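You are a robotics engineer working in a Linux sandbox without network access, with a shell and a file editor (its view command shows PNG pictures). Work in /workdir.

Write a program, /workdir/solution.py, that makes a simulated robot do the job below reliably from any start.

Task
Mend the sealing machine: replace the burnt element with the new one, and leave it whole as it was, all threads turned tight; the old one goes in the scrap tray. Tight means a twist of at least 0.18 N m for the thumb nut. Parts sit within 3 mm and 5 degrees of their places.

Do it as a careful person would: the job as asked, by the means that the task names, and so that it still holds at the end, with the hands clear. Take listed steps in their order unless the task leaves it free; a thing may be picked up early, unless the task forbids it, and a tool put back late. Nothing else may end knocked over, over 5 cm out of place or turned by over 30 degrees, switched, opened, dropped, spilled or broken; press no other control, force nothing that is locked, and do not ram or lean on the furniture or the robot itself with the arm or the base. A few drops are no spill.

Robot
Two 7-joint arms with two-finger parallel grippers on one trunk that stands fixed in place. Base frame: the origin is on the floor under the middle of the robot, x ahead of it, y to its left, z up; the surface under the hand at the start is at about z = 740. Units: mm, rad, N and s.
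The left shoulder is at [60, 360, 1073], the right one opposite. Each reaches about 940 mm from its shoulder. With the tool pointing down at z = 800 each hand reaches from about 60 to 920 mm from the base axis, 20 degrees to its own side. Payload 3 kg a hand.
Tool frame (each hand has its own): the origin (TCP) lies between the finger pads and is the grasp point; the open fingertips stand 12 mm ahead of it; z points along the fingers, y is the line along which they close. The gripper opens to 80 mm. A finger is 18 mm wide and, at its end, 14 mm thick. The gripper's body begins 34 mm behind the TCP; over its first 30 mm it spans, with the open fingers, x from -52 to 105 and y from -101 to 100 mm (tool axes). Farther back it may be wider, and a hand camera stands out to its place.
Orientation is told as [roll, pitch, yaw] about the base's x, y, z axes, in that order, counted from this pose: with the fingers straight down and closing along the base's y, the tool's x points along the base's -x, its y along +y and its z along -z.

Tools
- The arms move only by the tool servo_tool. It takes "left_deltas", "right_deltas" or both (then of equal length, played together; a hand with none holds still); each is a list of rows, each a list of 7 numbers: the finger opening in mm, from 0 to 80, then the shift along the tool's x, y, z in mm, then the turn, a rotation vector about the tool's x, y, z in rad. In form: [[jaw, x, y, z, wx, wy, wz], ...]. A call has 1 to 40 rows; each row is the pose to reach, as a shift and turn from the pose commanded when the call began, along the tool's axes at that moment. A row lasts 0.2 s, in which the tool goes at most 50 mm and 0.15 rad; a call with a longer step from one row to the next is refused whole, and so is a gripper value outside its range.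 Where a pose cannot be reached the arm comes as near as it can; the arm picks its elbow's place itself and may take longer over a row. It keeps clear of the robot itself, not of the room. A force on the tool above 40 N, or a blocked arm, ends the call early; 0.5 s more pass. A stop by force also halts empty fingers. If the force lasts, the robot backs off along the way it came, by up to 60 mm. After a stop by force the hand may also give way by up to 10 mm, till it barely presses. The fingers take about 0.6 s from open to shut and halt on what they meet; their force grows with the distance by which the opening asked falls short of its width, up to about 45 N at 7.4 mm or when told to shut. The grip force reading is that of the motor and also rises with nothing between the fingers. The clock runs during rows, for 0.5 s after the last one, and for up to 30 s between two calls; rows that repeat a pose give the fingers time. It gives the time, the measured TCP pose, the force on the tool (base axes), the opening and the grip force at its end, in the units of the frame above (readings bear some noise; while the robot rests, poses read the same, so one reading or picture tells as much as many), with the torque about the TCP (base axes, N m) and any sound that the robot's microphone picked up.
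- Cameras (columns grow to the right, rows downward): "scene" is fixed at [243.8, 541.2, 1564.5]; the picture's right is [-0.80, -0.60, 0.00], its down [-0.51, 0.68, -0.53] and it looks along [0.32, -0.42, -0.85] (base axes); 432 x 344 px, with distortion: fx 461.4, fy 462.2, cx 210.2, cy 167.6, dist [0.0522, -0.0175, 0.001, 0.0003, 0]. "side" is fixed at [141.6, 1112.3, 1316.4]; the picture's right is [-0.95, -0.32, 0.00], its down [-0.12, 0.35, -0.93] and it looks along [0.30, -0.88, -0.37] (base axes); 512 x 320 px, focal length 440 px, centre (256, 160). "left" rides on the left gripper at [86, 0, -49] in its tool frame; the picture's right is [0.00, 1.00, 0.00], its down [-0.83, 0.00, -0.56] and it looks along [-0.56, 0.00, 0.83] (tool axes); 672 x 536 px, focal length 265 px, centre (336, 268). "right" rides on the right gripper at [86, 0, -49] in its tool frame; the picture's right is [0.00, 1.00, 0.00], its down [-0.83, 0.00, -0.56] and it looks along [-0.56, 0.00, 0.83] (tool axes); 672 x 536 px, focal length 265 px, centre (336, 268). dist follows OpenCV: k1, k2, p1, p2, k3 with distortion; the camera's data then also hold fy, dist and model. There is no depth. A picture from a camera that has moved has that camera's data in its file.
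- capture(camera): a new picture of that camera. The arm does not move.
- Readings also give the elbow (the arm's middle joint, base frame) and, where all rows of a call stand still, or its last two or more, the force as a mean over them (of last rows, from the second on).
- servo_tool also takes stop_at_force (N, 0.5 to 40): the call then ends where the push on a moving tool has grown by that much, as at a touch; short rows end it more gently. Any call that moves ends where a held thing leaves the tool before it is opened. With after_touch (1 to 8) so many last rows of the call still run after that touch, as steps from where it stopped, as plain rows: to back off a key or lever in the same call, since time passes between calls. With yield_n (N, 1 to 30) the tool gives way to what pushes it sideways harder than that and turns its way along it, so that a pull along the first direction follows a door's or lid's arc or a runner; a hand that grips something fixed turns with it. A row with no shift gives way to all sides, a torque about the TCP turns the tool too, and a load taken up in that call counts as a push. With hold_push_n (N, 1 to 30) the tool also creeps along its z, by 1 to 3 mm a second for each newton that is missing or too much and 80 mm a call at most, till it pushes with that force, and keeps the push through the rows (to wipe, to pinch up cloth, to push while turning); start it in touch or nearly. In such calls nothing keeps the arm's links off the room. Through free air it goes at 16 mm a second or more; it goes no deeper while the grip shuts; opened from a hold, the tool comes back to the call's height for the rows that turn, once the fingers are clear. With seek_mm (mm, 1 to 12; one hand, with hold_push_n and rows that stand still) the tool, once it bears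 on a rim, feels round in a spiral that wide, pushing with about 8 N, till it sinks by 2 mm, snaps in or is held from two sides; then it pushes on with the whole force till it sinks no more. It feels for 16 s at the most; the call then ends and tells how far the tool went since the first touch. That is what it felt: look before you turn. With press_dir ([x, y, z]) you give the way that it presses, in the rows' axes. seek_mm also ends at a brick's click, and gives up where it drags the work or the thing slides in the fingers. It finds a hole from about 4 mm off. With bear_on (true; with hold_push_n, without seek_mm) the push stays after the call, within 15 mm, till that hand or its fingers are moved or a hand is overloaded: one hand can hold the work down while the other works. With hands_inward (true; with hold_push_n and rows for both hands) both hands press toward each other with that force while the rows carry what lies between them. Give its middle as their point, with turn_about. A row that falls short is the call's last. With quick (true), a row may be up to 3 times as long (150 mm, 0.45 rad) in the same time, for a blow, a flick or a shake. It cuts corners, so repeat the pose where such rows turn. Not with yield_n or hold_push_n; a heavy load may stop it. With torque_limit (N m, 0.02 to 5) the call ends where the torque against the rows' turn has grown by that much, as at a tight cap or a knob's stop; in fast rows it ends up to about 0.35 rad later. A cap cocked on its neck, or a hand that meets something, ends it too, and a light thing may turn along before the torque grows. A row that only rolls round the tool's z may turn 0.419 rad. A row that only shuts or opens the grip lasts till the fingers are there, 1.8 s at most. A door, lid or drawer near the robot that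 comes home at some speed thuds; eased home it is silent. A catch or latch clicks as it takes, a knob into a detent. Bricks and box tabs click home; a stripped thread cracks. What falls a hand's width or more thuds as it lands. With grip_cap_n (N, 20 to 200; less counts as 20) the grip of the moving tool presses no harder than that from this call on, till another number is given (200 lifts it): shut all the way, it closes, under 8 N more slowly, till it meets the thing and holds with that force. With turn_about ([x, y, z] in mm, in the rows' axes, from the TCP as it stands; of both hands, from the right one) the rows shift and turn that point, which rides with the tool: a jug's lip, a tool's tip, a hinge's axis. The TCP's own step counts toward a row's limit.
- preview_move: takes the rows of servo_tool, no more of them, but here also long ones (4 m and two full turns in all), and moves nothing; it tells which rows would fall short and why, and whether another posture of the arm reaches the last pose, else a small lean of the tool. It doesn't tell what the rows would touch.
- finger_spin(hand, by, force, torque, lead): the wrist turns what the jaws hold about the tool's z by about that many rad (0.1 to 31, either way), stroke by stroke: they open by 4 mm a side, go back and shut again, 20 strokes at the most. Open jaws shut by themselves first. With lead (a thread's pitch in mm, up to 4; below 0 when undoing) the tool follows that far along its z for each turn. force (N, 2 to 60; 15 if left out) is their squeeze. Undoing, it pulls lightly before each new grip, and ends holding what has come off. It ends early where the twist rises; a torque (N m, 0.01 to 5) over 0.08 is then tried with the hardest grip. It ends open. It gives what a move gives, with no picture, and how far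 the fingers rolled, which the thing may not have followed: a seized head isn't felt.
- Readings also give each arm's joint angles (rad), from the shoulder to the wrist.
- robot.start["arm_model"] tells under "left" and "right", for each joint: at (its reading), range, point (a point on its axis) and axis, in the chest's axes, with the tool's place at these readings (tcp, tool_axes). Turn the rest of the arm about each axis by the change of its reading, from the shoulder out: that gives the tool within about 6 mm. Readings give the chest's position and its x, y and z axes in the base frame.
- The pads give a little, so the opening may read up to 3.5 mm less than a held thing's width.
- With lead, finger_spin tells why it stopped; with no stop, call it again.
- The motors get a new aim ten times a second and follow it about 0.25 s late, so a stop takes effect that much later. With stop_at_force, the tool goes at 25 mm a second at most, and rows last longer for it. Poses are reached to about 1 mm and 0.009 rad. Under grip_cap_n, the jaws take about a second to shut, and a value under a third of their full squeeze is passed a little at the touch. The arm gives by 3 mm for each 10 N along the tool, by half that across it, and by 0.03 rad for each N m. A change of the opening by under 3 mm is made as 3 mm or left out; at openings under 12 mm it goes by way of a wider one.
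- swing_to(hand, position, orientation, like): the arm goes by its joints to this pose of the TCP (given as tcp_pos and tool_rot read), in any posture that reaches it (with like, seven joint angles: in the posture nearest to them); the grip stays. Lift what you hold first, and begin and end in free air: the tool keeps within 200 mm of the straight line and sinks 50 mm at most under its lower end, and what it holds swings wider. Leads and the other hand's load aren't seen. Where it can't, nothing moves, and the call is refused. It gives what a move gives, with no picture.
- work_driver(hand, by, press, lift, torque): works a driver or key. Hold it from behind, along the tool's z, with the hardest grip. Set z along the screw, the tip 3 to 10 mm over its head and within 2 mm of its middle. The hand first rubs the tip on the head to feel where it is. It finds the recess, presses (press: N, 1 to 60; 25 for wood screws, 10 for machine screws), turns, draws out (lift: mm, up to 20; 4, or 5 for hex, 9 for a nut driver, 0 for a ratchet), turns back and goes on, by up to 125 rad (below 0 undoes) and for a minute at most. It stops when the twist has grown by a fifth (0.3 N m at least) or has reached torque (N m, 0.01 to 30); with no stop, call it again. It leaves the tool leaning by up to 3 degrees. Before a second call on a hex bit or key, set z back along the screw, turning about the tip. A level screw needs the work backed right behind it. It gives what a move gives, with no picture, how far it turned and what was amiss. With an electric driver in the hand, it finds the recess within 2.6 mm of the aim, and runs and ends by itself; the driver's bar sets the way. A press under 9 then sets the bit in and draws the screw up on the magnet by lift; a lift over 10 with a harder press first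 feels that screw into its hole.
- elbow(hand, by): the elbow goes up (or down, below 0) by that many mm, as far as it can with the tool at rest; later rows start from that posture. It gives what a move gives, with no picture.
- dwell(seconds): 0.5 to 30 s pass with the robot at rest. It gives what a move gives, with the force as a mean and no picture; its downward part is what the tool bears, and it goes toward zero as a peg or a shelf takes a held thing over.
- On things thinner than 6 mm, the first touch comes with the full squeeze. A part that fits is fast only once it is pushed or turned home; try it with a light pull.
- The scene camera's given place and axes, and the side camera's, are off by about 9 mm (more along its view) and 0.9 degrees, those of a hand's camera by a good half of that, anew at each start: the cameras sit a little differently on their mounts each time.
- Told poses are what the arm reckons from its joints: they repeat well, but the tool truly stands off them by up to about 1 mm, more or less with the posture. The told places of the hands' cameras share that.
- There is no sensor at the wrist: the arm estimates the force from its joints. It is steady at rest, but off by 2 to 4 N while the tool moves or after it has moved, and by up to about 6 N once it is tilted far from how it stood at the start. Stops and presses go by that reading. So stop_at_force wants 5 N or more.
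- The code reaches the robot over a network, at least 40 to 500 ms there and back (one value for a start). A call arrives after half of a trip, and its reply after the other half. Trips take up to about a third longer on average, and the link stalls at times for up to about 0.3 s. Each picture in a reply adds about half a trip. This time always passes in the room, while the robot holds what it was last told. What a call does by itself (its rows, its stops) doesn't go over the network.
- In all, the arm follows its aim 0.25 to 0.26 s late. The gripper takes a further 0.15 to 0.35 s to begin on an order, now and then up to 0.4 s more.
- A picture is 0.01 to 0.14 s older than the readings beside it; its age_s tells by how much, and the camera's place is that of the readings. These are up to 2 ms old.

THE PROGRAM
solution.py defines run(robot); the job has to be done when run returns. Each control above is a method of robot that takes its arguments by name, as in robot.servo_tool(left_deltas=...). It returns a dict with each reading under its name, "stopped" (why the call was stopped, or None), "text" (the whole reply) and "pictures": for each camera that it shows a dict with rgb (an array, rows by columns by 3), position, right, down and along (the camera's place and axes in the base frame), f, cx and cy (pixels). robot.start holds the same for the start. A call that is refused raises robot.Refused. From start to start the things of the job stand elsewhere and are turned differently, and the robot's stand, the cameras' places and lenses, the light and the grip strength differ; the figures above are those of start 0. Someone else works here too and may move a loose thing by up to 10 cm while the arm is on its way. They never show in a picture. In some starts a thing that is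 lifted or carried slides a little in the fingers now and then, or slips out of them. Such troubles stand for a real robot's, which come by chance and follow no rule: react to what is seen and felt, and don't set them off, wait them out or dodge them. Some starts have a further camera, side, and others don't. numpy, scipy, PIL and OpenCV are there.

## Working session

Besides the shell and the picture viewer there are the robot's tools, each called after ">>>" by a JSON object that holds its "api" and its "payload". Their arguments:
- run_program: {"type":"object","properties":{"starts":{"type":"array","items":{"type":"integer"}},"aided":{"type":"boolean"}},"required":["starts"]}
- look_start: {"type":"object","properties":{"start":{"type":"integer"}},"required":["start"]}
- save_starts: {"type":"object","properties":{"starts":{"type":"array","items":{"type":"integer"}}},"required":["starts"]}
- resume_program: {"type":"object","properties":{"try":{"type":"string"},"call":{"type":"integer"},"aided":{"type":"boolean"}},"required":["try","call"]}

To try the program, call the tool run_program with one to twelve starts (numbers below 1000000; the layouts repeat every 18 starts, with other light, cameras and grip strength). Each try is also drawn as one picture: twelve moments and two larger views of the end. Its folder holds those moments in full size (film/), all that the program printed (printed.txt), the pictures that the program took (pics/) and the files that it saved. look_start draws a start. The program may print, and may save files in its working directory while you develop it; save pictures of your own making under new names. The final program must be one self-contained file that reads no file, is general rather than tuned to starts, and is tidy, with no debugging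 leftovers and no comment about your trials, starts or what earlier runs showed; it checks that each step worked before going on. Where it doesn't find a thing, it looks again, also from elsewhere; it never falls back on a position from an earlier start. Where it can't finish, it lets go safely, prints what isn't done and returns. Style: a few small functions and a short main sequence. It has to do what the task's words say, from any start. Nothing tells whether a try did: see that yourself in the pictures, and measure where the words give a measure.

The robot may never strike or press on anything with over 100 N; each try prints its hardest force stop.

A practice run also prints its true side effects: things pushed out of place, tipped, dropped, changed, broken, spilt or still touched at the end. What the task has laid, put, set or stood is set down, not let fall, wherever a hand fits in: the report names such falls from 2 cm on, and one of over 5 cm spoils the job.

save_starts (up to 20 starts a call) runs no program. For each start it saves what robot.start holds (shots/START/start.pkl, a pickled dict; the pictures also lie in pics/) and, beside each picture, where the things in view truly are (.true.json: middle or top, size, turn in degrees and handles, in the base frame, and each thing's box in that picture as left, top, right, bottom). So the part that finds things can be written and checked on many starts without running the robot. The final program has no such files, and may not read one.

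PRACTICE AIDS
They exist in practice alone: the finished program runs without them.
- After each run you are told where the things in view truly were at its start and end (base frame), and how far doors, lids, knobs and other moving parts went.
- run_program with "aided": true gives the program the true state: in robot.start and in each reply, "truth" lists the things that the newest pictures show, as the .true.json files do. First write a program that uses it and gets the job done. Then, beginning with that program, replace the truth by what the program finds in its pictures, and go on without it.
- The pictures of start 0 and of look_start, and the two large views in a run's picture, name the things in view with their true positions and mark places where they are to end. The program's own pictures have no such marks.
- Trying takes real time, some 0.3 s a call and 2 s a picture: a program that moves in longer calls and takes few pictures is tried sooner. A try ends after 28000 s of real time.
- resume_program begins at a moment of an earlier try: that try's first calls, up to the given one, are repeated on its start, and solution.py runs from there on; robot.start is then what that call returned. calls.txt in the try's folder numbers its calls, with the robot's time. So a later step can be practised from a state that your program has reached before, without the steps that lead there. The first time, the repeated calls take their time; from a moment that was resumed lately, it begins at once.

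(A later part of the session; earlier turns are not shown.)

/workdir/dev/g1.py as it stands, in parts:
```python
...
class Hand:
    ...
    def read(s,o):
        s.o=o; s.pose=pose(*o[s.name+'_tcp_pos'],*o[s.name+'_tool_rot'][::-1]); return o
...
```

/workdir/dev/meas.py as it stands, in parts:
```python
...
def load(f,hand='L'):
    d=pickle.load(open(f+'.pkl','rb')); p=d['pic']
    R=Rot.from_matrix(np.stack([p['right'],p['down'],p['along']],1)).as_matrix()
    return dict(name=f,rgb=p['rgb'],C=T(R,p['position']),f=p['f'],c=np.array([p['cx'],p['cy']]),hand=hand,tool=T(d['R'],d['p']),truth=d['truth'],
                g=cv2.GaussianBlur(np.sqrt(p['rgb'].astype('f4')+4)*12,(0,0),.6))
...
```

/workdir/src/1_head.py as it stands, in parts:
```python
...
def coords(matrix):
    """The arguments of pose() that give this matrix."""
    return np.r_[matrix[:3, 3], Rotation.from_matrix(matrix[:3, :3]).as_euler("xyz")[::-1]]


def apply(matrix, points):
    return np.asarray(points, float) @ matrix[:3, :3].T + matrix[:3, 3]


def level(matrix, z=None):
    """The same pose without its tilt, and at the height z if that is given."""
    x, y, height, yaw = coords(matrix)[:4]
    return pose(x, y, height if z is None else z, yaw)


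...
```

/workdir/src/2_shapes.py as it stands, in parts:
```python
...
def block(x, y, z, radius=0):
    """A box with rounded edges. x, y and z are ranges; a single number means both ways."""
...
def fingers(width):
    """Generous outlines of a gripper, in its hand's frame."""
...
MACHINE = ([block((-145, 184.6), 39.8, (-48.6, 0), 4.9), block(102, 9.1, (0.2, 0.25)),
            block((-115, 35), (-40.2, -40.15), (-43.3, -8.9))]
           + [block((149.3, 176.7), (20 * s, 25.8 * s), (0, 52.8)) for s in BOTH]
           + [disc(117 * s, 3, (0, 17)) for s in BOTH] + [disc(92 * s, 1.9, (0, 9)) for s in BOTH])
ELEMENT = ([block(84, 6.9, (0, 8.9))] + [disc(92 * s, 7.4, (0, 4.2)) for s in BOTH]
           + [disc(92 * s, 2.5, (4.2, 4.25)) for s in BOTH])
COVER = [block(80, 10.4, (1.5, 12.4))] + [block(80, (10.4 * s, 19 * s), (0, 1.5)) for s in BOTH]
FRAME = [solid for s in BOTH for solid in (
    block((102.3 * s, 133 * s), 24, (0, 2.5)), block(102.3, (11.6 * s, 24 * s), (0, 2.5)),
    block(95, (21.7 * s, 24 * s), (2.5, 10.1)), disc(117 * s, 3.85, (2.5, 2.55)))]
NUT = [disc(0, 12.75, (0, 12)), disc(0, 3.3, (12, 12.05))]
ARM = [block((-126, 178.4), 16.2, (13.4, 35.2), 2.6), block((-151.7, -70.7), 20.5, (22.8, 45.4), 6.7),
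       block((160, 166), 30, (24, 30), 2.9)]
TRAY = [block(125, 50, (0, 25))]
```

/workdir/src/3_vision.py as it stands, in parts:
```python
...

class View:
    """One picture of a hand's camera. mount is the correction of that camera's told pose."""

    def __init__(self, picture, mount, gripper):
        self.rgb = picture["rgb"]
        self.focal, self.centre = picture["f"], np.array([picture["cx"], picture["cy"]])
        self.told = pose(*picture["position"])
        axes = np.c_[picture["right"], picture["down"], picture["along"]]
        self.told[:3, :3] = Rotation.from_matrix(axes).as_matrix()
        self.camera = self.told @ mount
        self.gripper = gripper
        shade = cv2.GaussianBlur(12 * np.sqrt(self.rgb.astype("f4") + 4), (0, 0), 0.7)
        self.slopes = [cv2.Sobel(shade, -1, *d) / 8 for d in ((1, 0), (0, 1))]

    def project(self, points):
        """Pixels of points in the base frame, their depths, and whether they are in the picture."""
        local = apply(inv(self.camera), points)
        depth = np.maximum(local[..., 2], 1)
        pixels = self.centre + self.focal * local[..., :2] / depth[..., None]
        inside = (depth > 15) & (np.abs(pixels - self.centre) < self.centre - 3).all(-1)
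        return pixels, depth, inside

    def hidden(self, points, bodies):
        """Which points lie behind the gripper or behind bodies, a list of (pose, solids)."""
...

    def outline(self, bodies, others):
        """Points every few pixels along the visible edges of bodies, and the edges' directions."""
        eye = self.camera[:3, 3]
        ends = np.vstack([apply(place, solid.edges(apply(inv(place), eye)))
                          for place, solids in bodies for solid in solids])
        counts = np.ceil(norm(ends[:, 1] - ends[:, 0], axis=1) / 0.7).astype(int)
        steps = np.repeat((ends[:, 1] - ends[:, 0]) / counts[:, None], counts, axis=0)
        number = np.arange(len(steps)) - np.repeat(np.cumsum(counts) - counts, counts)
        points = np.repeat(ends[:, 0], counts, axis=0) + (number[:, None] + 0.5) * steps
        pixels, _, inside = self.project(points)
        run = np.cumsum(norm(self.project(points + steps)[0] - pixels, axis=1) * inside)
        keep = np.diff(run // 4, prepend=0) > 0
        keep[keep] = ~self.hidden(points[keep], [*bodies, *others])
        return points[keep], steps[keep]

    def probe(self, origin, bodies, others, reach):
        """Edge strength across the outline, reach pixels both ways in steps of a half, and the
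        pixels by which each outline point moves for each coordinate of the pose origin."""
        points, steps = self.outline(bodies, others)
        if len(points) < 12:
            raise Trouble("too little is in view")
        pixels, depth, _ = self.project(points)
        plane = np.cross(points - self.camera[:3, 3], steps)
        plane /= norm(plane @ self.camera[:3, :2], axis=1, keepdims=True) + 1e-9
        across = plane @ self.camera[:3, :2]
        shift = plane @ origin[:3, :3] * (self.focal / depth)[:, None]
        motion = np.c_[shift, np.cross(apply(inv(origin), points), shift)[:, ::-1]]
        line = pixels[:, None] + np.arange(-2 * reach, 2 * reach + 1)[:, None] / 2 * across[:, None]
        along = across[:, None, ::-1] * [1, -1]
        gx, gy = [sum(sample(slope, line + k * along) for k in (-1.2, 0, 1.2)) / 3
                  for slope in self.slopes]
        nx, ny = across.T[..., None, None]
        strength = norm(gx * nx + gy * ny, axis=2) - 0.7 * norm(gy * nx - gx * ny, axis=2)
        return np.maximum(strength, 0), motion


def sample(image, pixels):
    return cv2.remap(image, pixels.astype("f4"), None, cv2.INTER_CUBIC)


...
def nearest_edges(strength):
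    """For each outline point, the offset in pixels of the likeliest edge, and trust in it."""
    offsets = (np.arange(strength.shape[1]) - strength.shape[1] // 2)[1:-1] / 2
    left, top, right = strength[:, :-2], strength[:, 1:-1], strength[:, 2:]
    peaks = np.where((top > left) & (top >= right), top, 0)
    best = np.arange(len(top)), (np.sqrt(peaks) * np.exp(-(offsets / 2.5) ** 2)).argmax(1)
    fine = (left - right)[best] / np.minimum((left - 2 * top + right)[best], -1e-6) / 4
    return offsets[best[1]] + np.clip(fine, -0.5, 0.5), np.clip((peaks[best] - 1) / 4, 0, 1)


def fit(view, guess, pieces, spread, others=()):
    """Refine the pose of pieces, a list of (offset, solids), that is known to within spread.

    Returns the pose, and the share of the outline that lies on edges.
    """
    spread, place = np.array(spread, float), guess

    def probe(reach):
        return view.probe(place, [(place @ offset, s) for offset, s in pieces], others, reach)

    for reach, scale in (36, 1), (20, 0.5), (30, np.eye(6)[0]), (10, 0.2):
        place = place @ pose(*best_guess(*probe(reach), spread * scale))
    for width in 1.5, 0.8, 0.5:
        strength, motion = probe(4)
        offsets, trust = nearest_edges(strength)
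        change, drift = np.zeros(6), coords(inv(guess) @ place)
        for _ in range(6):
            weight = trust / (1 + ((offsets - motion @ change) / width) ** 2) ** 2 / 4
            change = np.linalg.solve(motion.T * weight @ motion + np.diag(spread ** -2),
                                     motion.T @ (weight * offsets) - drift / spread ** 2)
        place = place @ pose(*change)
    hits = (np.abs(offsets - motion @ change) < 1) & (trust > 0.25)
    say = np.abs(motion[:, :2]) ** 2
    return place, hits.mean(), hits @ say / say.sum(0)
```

```bash
cd /workdir/src; python3 - <<'E'
s=open('2_shapes.py').read()
s=s.replace('''ARM = [block((-126, 178.4), 16.2, (13.4, 35.2), 2.6), block((-151.7, -70.7), 20.5, (22.8, 45.4), 6.7),
       block((160, 166), 30, (24, 30), 2.9)]''','''ARM = [block((-178.4, 126), 16.2, (13.4, 35.2), 2.6), block((70.7, 151.7), 20.5, (22.8, 45.4), 6.7),
       block((-166, -160), 30, (24, 30), 2.9)]''')
s=s.replace("TRAY = [block(125, 50, (0, 25))]","TRAY = [block(125, 50, (24.95, 25))]")
s+='''
# Colours are tests on a = log(red / green) and b = log(blue / green), both counted from the
# table's, and on the log of the brightness against the surroundings.
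COLOURS = {
    "blue": lambda a, b, light: b - a > 0.35,
    "red": lambda a, b, light: a > 0.6,
    "orange": lambda a, b, light: (b < -0.4) & (a > 0.15) & (a < 0.6),
    "brass": lambda a, b, light: (b < -0.55) & (a < 0.6),
    "white": lambda a, b, light: (light > 0.1) & (np.hypot(a, b) < 0.2),
    "dark": lambda a, b, light: (light < -0.1) & (np.hypot(a - 0.14, b + 0.15) < 0.2),
    "steel": lambda a, b, light: (np.abs(light) > 0.07) & (np.hypot(a, b) < 0.15),
}


class Thing:
    """Something that stands free or is borne by a carrier: a hand, or the machine."""

    def __init__(self, name, solids, colour, height=TABLE, symmetry=2):
        self.name, self.solids, self.colour = name, solids, COLOURS[colour]
        self.height, self.symmetry = height, symmetry
        corners = np.vstack([solid.ends.reshape(-1, 3) for solid in solids])
        self.low, self.high = corners.min(0), corners.max(0)
        self.carrier = self.offset = None

    @property
    def pose(self):
        return self.offset if self.carrier is None else self.carrier.pose @ self.offset

    def put(self, place, carrier=None):
        self.carrier = carrier
        self.offset = place if carrier is None else inv(carrier.pose) @ place

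    def covers(self, points, margin=0):
        """Which points lie within its outline as seen from above."""
        local = apply(inv(level(self.pose)), points)[..., :2]
        return ((local > self.low[:2] - margin) & (local < self.high[:2] + margin)).all(-1)


class Part(Thing):
    """A part of the machine.

    seat is its pose on the machine, and entry how far above that it is clear of everything.
    grip is the hand's pose on it, width the opening at which the fingers meet it.
    """

    def __init__(self, name, solids, colour, hand, seat, entry, grip, width, squeeze=200, **more):
        super().__init__(name, solids, colour, **more)
        self.hand, self.seat, self.entry = hand, seat, entry
        self.grip, self.width, self.squeeze = grip, width, squeeze

'''
open('2_shapes.py','w').write(s)

s=open('3_vision.py').read()
s=s.replace('''    def __init__(self, picture, mount, gripper):
        self.rgb = picture["rgb"]
        self.focal, self.centre = picture["f"], np.array([picture["cx"], picture["cy"]])
        self.told = pose(*picture["position"])
        axes = np.c_[picture["right"], picture["down"], picture["along"]]
        self.told[:3, :3] = Rotation.from_matrix(axes).as_matrix()
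        self.camera = self.told @ mount
        self.gripper = gripper
''','''    def __init__(self, picture, hand):
        self.rgb, self.hand = picture["rgb"], hand
        self.focal, self.centre = picture["f"], np.array([picture["cx"], picture["cy"]])
        self.told = told_pose(picture)
        self.gripper = hand.pose, fingers(hand.width)
''').replace('''class View:
    """One picture of a hand's camera. mount is the correction of that camera's told pose."""
''','''CELL = 3
GRID = np.dstack(np.meshgrid(np.arange(150, 990, CELL), np.arange(-780, 870, CELL), [0], indexing="ij")).astype(float)


def told_pose(picture):
    matrix = pose(*picture["position"])
    axes = np.c_[picture["right"], picture["down"], picture["along"]]
    matrix[:3, :3] = Rotation.from_matrix(axes).as_matrix()
    return matrix


class View:
    """One picture of a hand's camera."""
''').replace('''    def project(self, points):''','''    @property
    def camera(self):
        return self.told @ self.hand.mount

    def project(self, points):''').replace('''    def outline(self, bodies''','''    def from_above(self, z):
        """Colours a, b and log brightness on the GRID at height z, and which cells are seen."""
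        points = GRID + [0, 0, z]
        pixels, _, seen = self.project(points)
        seen[seen] = ~self.hidden(points[seen], [])
        red, green, blue = np.log(sample(cv2.blur(self.rgb, (2, 2)), pixels + 0.5) + 3.0).transpose(2, 0, 1)
        return red - green - self.hand.cast[0], blue - green - self.hand.cast[1], green, seen

    def outline(self, bodies''')
s=s.replace('''    say = np.abs(motion[:, :2]) ** 2
    return place, hits.mean(), hits @ say / say.sum(0)
''','''    say = np.c_[np.ones(len(hits)), motion[:, :2] ** 2]
    return place, hits @ say / (say.sum(0) + 1e-9)


def candidates(view, thing, height, count=3):
    """Rough poses at which patches of the thing's colour and size lie at this height."""
    a, b, light, seen = view.from_above(height + np.clip(thing.high[2], 0, 35) * (height < 790))
    around = cv2.GaussianBlur(light * seen, (0, 0), 8) / (cv2.GaussianBlur(1.0 * seen, (0, 0), 8) + 1e-6)
    patches = (thing.colour(a, b, light - around) & seen).astype("f4")
    middle, half = (thing.low + thing.high)[:2] / 2, (thing.high - thing.low)[:2] / 2
    steps = np.arange(-int(norm(half) / CELL) - 5, int(norm(half) / CELL) + 6) * CELL
    stencil = np.dstack(np.meshgrid(steps, steps, [0], indexing="ij"))
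    yaws = np.arange(0, np.pi, 0.05) if thing.symmetry < 3 else [0]
    scores = []
    for yaw in yaws:
        beyond = (np.abs(apply(pose(yaw=-yaw), stencil)[..., :2]) - half).max(-1)
        inner, rim = beyond < 0, (beyond >= 0) & (beyond < 12)
        scores.append(cv2.filter2D(patches, -1, (inner / inner.sum() - rim / rim.sum()).astype("f4")))
    score, turn = np.max(scores, 0), np.argmax(scores, 0)
    for _ in range(count):
        cell = np.unravel_index(score.argmax(), score.shape)
        if score[cell] < 0.2:
            return
        for flip in (0, np.pi) if thing.symmetry == 1 else (0,):
            yield pose(*GRID[cell][:2], height, yaws[turn[cell]] + flip) @ pose(*-middle)
        score[norm(GRID - GRID[cell], axis=2) < 20] = 0
''')
s=s.replace('''np.dstack(np.meshgrid(np.arange(150, 990, CELL), np.arange(-780, 870, CELL), [0], indexing="ij")).astype(float)''','''np.mgrid[150:990:CELL, -780:870:CELL, 0:1.0][..., 0].transpose(1, 2, 0)''')
s=s.replace('''np.dstack(np.meshgrid(steps, steps, [0], indexing="ij"))''','''np.dstack([*np.meshgrid(steps, steps, indexing="ij"), np.zeros((len(steps),) * 2)])''')
open('3_vision.py','w').write(s)
E
cat > ../dev/lib.py <<'E'
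import sys,glob,pickle,types
for f in sorted(glob.glob('/workdir/src/[1-6]_*.py')): exec(compile(open(f).read(),f,'exec'))
np.set_printoptions(suppress=True,precision=2,linewidth=170)
S=np.array([1,1,1,1e3,1e3,1e3])
def loadv(f,mount=np.eye(4),w=80,cast=(0,0)):
    d=pickle.load(open('/workdir/runs/'+f+'.pkl','rb'))
    P=d['pose'] if 'pose' in d else np.block([[d['R']@np.diag([-1,1,-1]),d['p'][:,None]],[0,0,0,1]])
    h=types.SimpleNamespace(pose=P,width=d.get('width',w),mount=d.get('mount',mount),cast=np.array(d.get('cast',cast),float))
    v=View(d['pic'],h); v.truth=d.get('truth'); v.d=d; return v
def draw(v,bodies,others=(),z=2,crop=True):
    pts=v.project(v.outline(bodies,others)[0])[0]; im=v.rgb[...,::-1]
    lo,hi=(np.maximum(pts.min(0)-12,0).astype(int),np.minimum(pts.max(0)+12,[672,536]).astype(int)) if crop else (np.array([0,0]),np.array([672,536]))
    im=cv2.resize(im[lo[1]:hi[1],lo[0]:hi[0]],None,fx=z,fy=z,interpolation=cv2.INTER_CUBIC)
    for q in (pts-lo+.5)*z-.5: cv2.circle(im,(int(q[0]*16),int(q[1]*16)),14,(0,255,0),-1,cv2.LINE_AA,4)
    return im[::-1,::-1]
def tile(ims,W=2000,out='/workdir/v.png'):
    rows=[];cur=[];w=0
    for im in ims:
        if w+im.shape[1]>W and cur: rows.append(cur); cur=[]; w=0
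        cur.append(im); w+=im.shape[1]
    rows.append(cur); W=max(sum(i.shape[1] for i in r) for r in rows); o_=[]
    for r in rows:
        h=max(i.shape[0] for i in r); o=np.zeros((h,W,3),np.uint8); x=0
        for i in r: o[:i.shape[0],x:x+i.shape[1]]=i; x+=i.shape[1]
        o_.append(o)
    cv2.imwrite(out,np.vstack(o_))
def tr(v,name): return [t for t in v.truth if t['name']==name and 'centre' in t]
WHOLE=[(pose(),MACHINE),(pose(),COVER),(pose(z=2),FRAME),(pose(117,0,5),NUT),(pose(-117,0,5),NUT),(pose(z=13,yaw=np.pi),ARM)]
E
cat > ../dev/t4.py <<'E'
exec(open('/workdir/dev/lib.py').read())
import time
cal=pickle.load(open('/workdir/dev/cal011.pkl','rb'))
ims=[]
for s in (1,4,9,13,14,16):
  for h in ('left','right'):
    v=loadv(f'011_start{s}/{h}_s')
    a,b,l,seen=v.from_above(740); m=seen&(np.abs(GRID[...,0]-600)<150)&(np.abs(GRID[...,1])<550); v.hand.cast[:]=np.median(a[m]),np.median(b[m])
    for T,pieces in ((Thing('m',MACHINE,'blue',798,1),WHOLE),(Thing('tray',TRAY,'red'),None) if h=='right' else (Thing('new',ELEMENT,'white',756),None)):
        if T.name!='m': v.hand.mount=cal[s,h][0]
        t0=time.time(); txt=''
        for c in candidates(v,T,T.height):
            p,q=fit(v,c,pieces or [(pose(),T.solids)],[20,20,10,.08,.015,.015] if T.name=='m' else [10,10,2,.06,.01,.01])
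            txt+=f' | {coords(c)[[0,1,3]].round(1)}->{coords(p)[:4].round(1)} {q}' if q[0]>.55 else f' | {q[0]:.2f}'
            if T.name=='tray' and q[0]>.3 and s<10: ims.append(draw(v,[(p,T.solids)],z=3))
        print(s,h,T.name,round(time.time()-t0,1),txt)
tile(ims)
E
cd ..; python3 dev/t4.py
```

```text
1 left m 1.3  | [464.1 -66.1   2. ]->[477.6 -95.1 800.7   2. ] [0.73 0.54 0.71] | [447.9 -29.9  -1.1]->[462.2 -60.3 800.3  -1.1] [0.92 0.78 0.95] | 0.48 | [438.9  -8.9  -1.1]->[439.6 -10.8 799.1  -1.1] [0.62 0.38 0.65] | [473.1 -84.1   2. ]->[477.9 -95.6 800.    2. ] [0.7  0.47 0.68] | [456.9 -47.9  -1.1]->[462.8 -61.8 799.5  -1.1] [0.91 0.67 0.97]
1 left new 0.6  | [492.  234.    3.1]->[491.4 234.2 756.    3.1] [0.7  0.42 0.75] | [513.  234.    3.1]->[508.1 233.2 756.    3.1] [0.85 0.63 0.92] | 0.53
1 right m 1.5  | 0.44 | 0.43 | 0.38 | 0.42 | 0.41 | 0.38
1 right tray 0.7  | [ 540. -318.    0.]->[ 540.1 -318.   740.    -0. ] [0.79 0.9  0.68] | [ 561. -318.    0.]->[ 540.3 -318.3  739.9    0. ] [0.72 0.9  0.56] | [ 519. -318.    0.]->[ 522.8 -318.3  740.     0. ] [0.56 0.59 0.52]
4 left m 1.3  | 0.42 | 0.44 | 0.32 | 0.31 | 0.36 | 0.36
4 left new 0.6  | 0.27 | 0.26 | 0.27
4 right m 1.2  | 0.47 | [646.9  35.1  -2.3]->[671.   60.2 806.3  -2.3] [0.72 0.55 0.74] | [679.1  69.9   0.8]->[667.2  56.3 804.5   0.8] [0.56 0.17 0.67] | [706.9  98.1  -2.3]->[673.9  63.5 803.6  -2.3] [0.72 0.56 0.75] | 0.49 | 0.44
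4 right tray 0.7  | [ 648. -240.    3.]->[ 651.5 -235.9  739.8    2.9] [0.7  0.81 0.66] | [ 627. -234.    3.]->[ 628.5 -235.9  740.4    2.9] [0.81 0.54 0.91] | [ 669. -243.    3.]->[ 652.1 -235.9  739.3    2.9] [0.69 0.8  0.66]
9 left m 1.4  | [360.4  37.2   1.6]->[363.3  45.  788.5   1.6] [0.7  0.31 0.73] | [359.6  76.8  -1.5]->[363.6  53.6 786.8  -1.6] [0.78 0.49 0.81] | [360.4  58.2   1.6]->[362.9  45.8 789.    1.6] [0.67 0.26 0.71] | [359.6  97.8  -1.5]->[363.4  75.8 787.3  -1.6] [0.72 0.2  0.78] | [360.4  16.2   1.6]->[363.6   5.5 787.8   1.6] [0.75 0.3  0.78] | [359.6  55.8  -1.5]->[363.7  43.1 786.6  -1.6] [0.8  0.64 0.82]
9 left new 0.6  | [399.  345.    2.8]->[392.2 346.3 756.    2.8] [0.94 0.76 0.99] | [378.  351.    2.8]->[368.4 353.7 756.1   2.8] [0.75 0.47 0.78] | [420.  339.    2.8]->[411.  340.3 756.    2.8] [0.76 0.06 0.89]
9 right m 1.4  | [362.4 -76.8   1.6]->[365.4 -48.8 793.    1.5] [0.64 0.23 0.67] | [363.6 -37.2  -1.6]->[366.1  -8.7 794.4  -1.6] [0.66 0.22 0.68] | [362.4 -55.8   1.6]->[365.1 -65.9 792.6   1.5] [0.6  0.3  0.62] | [363.6 -16.2  -1.6]->[366.1  -8.1 794.   -1.6] [0.67 0.23 0.69] | [362.4 -34.8   1.6]->[365.6 -40.1 792.3   1.5] [0.64 0.27 0.68] | [363.6   4.8  -1.6]->[366.2  -6.  793.7  -1.6] [0.67 0.24 0.69]
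9 right tray 0.7  | [ 438.  -240.     0.1]->[ 442.9 -239.   739.1    0.1] [0.86 0.87 0.95] | [ 459.  -237.     0.1]->[ 439.2 -239.2  738.6    0.1] [0.92 0.9  0.93] | [ 417.  -240.     0.1]->[ 422.8 -240.7  739.4    0.1] [0.85 0.8  0.84]
13 left m 1.2  | [589.7 -61.7   2.2]->[573.3 -32.1 790.3   2.1] [0.69 0.32 0.75] | [568.3 -28.3  -1. ]->[551.5   1.1 790.   -1. ] [0.65 0.41 0.7 ] | [601.7 -79.7   2.2]->[598.1 -70.3 789.1   2.1] [0.65 0.25 0.71] | 0.48 | [613.7 -97.7   2.2]->[610.6 -89.5 789.    2.1] [0.6  0.18 0.68] | 0.48
13 left new 0.6  | [552.  321.    0.2]->[554.1 320.6 756.    0.2] [0.91 0.8  0.93] | [573.  324.    0.2]->[571.  323.9 756.    0.2] [0.74 0.37 0.85] | 0.44
13 right m 1.5  | 0.23 | 0.27 | 0.27 | 0.39 | 0.39 | 0.45
13 right tray 0.7  | [ 504. -228.    0.]->[ 502.9 -229.   739.7    0. ] [0.83 0.88 0.79] | [ 483. -228.    0.]->[ 486.7 -229.1  740.     0. ] [0.73 0.53 0.75] | [ 525. -228.    0.]->[ 503.  -228.9  739.5    0. ] [0.83 0.88 0.79]
14 left m 1.3  | 0.37 | 0.26 | 0.31 | 0.26 | 0.35 | 0.46
14 left new 0.6  | [543.  354.    0.2]->[552.5 356.1 756.2   0.3] [0.94 0.87 0.96] | [567.  360.    0.2]->[568.5 360.2 756.    0.3] [0.75 0.13 0.9 ] | 0.39
14 right m 1.3  | 0.35 | 0.35 | 0.36 | 0.35 | 0.33 | 0.36
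14 right tray 0.7  | [ 507. -243.    0.]->[ 505.6 -244.1  739.6    0. ] [0.88 0.87 0.87] | [ 528. -243.    0.]->[ 505.7 -244.1  739.5    0. ] [0.87 0.87 0.86] | [ 486. -243.    0.]->[ 486.5 -244.6  739.4    0. ] [0.77 0.81 0.78]
16 left m 1.2  | 0.23 | 0.41 | 0.25 | 0.41 | 0.31 | 0.39
16 left new 0.6  | [648.  342.    2.8]->[649.  342.7 756.    2.8] [0.8  0.6  0.85] | 0.29 | 0.30
16 right m 1.2  | 0.54 | [620.6  -4.6  -2.4]->[645.2  16.5 802.9  -2.4] [0.68 0.63 0.67] | 0.49 | 0.48 | [642.4  16.6   0.8]->[652.2  23.9 796.2   0.7] [0.6  0.21 0.68] | [671.6  43.4  -2.4]->[651.1  22.4 797.4  -2.4] [0.7  0.37 0.74]
16 right tray 0.6  | [ 612.  -252.     0.2]->[ 612.1 -253.5  739.9    0.2] [0.7  0.86 0.69] | [ 633.  -246.     0.2]->[ 612.6 -253.3  739.4    0.2] [0.74 0.86 0.78] | [ 591.  -258.     0.2]->[ 611.5 -253.8  740.4    0.2] [0.63 0.86 0.56]
```

View /workdir/v.png

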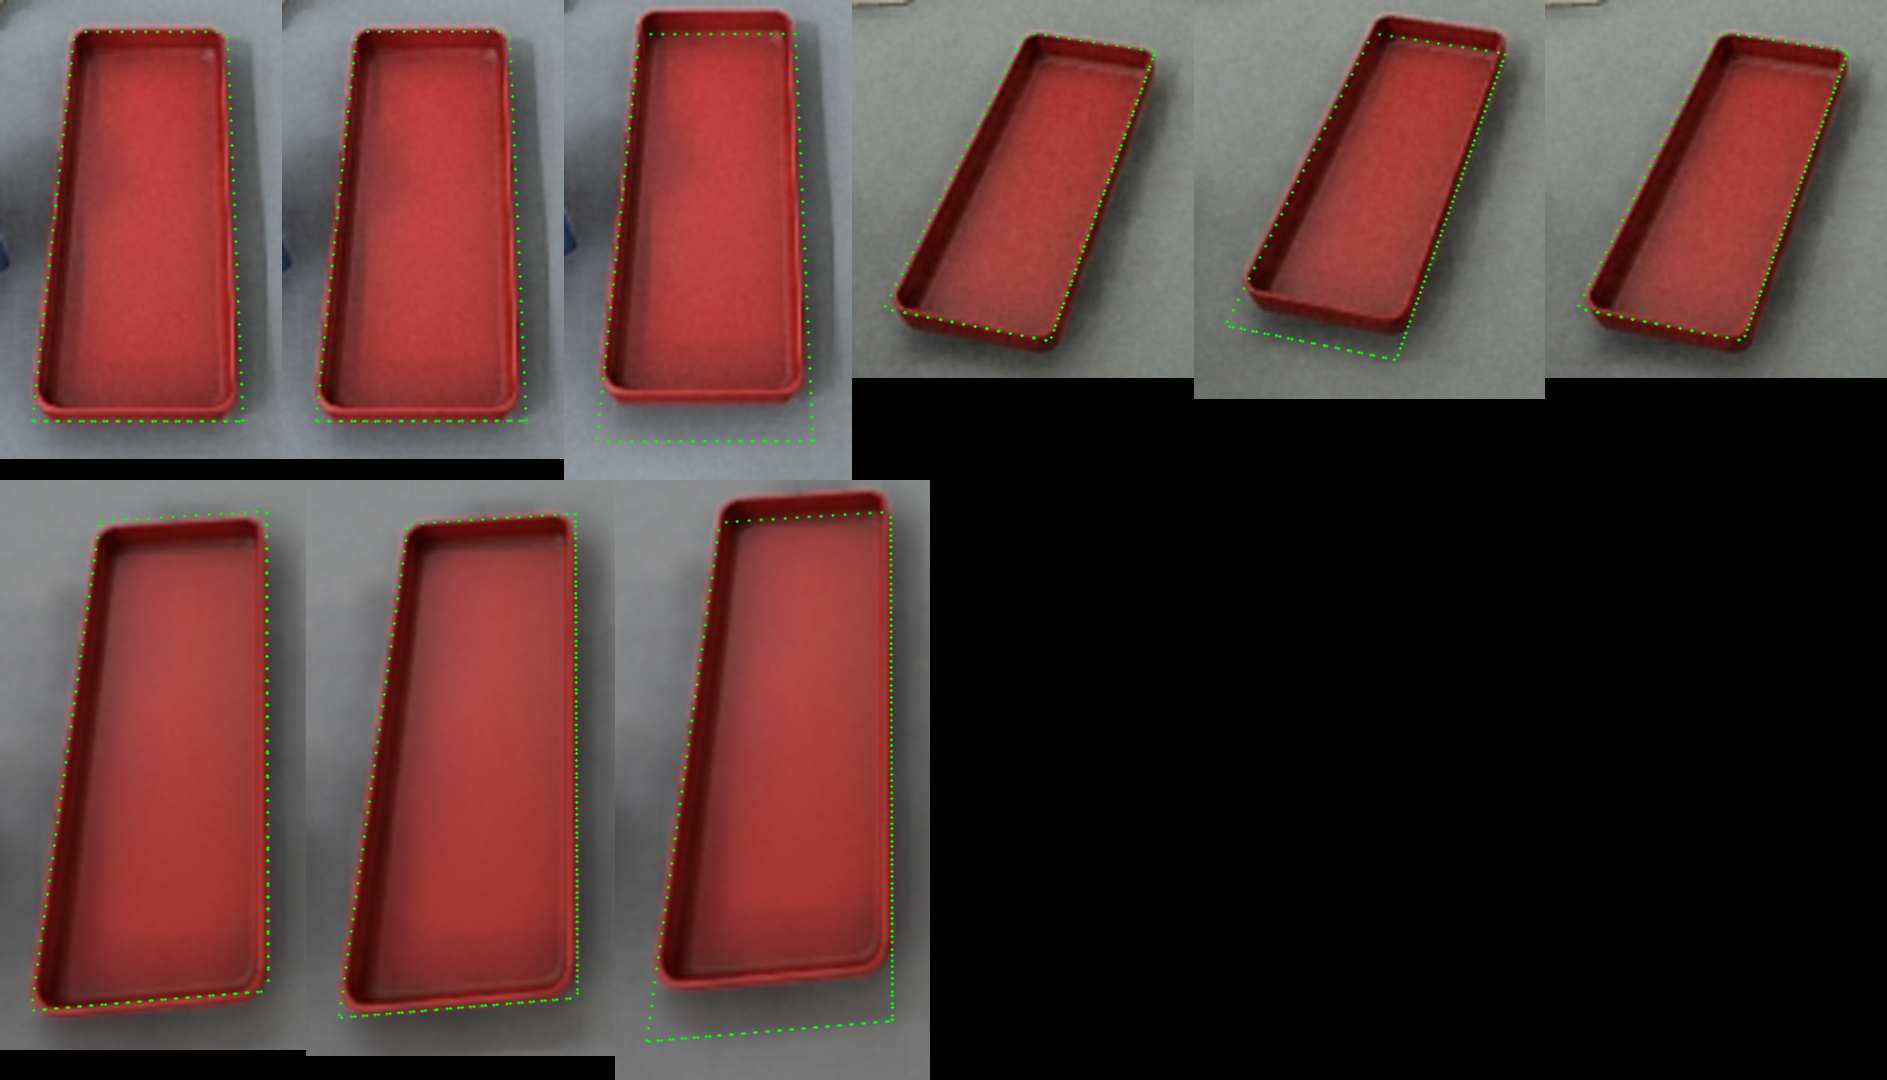

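```bash
cd /workdir/src; python3 - <<'E'
s=open('2_shapes.py').read()
s=s.replace("TRAY = [block(125, 50, (24.95, 25))]","TRAY = [block(124.5, 49.5, (24.45, 24.5)), block(121, 46, (1.95, 2))]")
s=s.replace('"blue": lambda a, b, light: b - a > 0.35,','"blue": lambda a, b, light: (b - a > 0.25) | ((light < -0.3) & (np.hypot(a, b) < 0.2)),')
open('2_shapes.py','w').write(s)
s=open('3_vision.py').read()
s=s.replace('''        return np.maximum(strength, 0), motion''','''        return ndimage.white_tophat(np.maximum(strength, 0), (1, 15)), motion''')
s=s.replace('''np.clip((peaks[best] - 1) / 4, 0, 1)''','''np.clip((peaks[best] - 0.7) / 3, 0, 1)''')
s=s.replace('''    hits = (np.abs(offsets - motion @ change) < 1) & (trust > 0.25)
''','''    hits = trust * np.exp(-(offsets - motion @ change) ** 4)
''')
s=s.replace('''    a, b, light, seen = view.from_above(height + np.clip(thing.high[2], 0, 35) * (height < 790))
    around = cv2.GaussianBlur(light * seen, (0, 0), 8) / (cv2.GaussianBlur(1.0 * seen, (0, 0), 8) + 1e-6)
    patches = (thing.colour(a, b, light - around) & seen).astype("f4")
''','''    patches = np.ones(GRID.shape[:2], "f4")
    for z in np.percentile(thing.solids[0].ends[..., 2], [0, 100]):
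        a, b, light, seen = view.from_above(height + z)
        around, share = (cv2.GaussianBlur(x * seen, (0, 0), 14) for x in (light, 1.0))
        mask = thing.colour(a, b, light - around / (share + 1e-6)) & seen
        patches *= ndimage.binary_fill_holes(ndimage.binary_closing(mask))
''')
s=s.replace('''        for flip in (0, np.pi) if thing.symmetry == 1 else (0,):
            yield pose(*GRID[cell][:2], height, yaws[turn[cell]] + flip) @ pose(*-middle)
''','''        for flip in (0, np.pi) if thing.symmetry == 1 else (0,):
            yield pose(*GRID[cell][:2], height, yaws[turn[cell]] - flip) @ pose(*-middle)
''')
open('3_vision.py','w').write(s)
E
cd ..; python3 - <<'E'
s=open('dev/t4.py').read()
s=s.replace("""txt+=f' | {coords(c)[[0,1,3]].round(1)}->{coords(p)[:4].round(1)} {q}' if q[0]>.55 else f' | {q[0]:.2f}'""","""R.append((q.prod(),q,c,p))""").replace("txt=''","R=[]").replace("            if T.name=='tray' and q[0]>.3 and s<10: ims.append(draw(v,[(p,T.solids)],z=3))\n","")
s=s.replace("print(s,h,T.name,round(time.time()-t0,1),txt)","R.sort(key=lambda r:-r[0]); b=R[0]; o=[r for r in R if norm((r[3]-b[3])[:3,3])>6]; print(s,h,T.name,coords(b[2])[[0,1,3]],'->',coords(b[3])[:4],b[1],'other',o[0][1] if o else '', coords(cal[s,h][1])[[0,1,3]] if T.name=='m' else '')").replace("tile(ims)","")
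open('dev/t4.py','w').write(s)
E
python3 dev/t4.py
```

```text
1 left m [450.94 -35.91  -1.14] -> [462.17 -60.32 800.62  -1.15] [0.85 0.68 0.89] other [0.65 0.46 0.63] [464.13 -59.98  -1.15]
1 left new [528.  231.    3.1] -> [525.14 232.19 755.95   3.09] [0.64 0.26 0.75] other [0.59 0.32 0.64] 
1 right m [477.94 -47.91  -1.14] -> [456.08 -59.33 804.82  -1.15] [0.69 0.67 0.68] other [0.59 0.3  0.66] [463.36 -60.2   -1.15]
1 right tray [ 543. -318.    0.] -> [ 542.82 -318.32  740.13   -0.  ] [0.66 0.84 0.55] other [0.4  0.13 0.51] 
4 left m [622.06  60.94   0.8 ] -> [654.78  50.23 801.17   0.79] [0.48 0.28 0.52] other [0.51 0.23 0.58] [666.81  64.26  -2.32]
4 left new [444.   426.     1.55] -> [438.71 426.72 755.94   1.57] [0.26 0.06 0.32] other [0.27 0.03 0.32] 
4 right m [664.94  53.06  -2.34] -> [673.06  62.46 805.13  -2.33] [0.69 0.45 0.73] other [0.55 0.24 0.62] [667.93  65.26  -2.32]
4 right tray [ 666.   -243.      2.95] -> [ 651.4  -237.51  739.34    2.94] [0.86 0.83 0.87] other [0.69 0.41 0.84] 
9 left m [362.62  70.8   -1.54] -> [363.68  43.06 786.26  -1.57] [0.77 0.65 0.79] other [0.72 0.3  0.76] [360.32  40.52  -1.58]
9 left new [390.   348.     2.85] -> [391.99 346.3  756.1    2.84] [0.89 0.74 0.94] other [0.68 0.45 0.7 ] 
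9 right m [366.61  25.79  -1.59] -> [367.24  41.59 793.64  -1.59] [0.77 0.5  0.78] other [0.66 0.22 0.71] [360.57  40.68  -1.57]
9 right tray [ 459.  -237.     0.1] -> [ 442.94 -239.63  740.11    0.08] [0.84 0.79 0.91] other [0.67 0.33 0.8 ] 
13 left m [532.33  31.68  -0.99] -> [534.16  27.64 791.12  -0.99] [0.75 0.75 0.73] other [0.64 0.38 0.67] [536.06  26.12  -0.99]
13 left new [561.  321.    0.2] -> [554.57 320.62 755.84   0.2 ] [0.88 0.77 0.89] other [0.67 0.   0.8 ] 
13 right m [533.18  23.19  -1.04] -> [530.66  23.72 804.84  -1.01] [0.62 0.61 0.61] other [0.44 0.22 0.48] [535.74  24.76  -0.99]
13 right tray [ 504. -228.    0.] -> [ 502.79 -229.2   740.42    0.  ] [0.81 0.87 0.8 ] other [0.6 0.3 0.7] 
14 left m [605.35 -79.66   1.7 ] -> [596.76 -94.32 798.93   1.69] [0.29 0.25 0.29] other [0.33 0.19 0.34] [573.17  32.93  -1.51]
14 left new [543.   354.     0.25] -> [552.45 356.04 756.16   0.26] [0.92 0.82 0.94] other [0.75 0.3  0.88] 
14 right m [562.63  37.75  -1.49] -> [568.22  35.42 802.61  -1.51] [0.66 0.7  0.66] other [0.48 0.33 0.5 ] [574.    33.57  -1.51]
14 right tray [ 507.   -243.      0.05] -> [ 505.71 -244.24  740.42    0.03] [0.8  0.84 0.79] other [0.63 0.38 0.73] 
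16 left m [607.94  11.06  -2.34] -> [642.54   7.46 808.88  -2.41] [0.56 0.63 0.54] other [0.39 0.29 0.38] [645.37  12.76  -2.41]
16 left new [651.  342.    2.8] -> [649.36 342.64 755.95   2.82] [0.75 0.65 0.77] other [0.51 0.06 0.64] 
16 right m [644.62  16.35  -2.39] -> [648.23  19.5  800.24  -2.41] [0.65 0.5  0.66] other [0.5  0.21 0.57] [644.82  12.7   -2.41]
16 right tray [ 633.   -246.      0.25] -> [ 620.01 -250.99  739.06    0.23] [0.71 0.88 0.65] other [0.51 0.47 0.63] 
```

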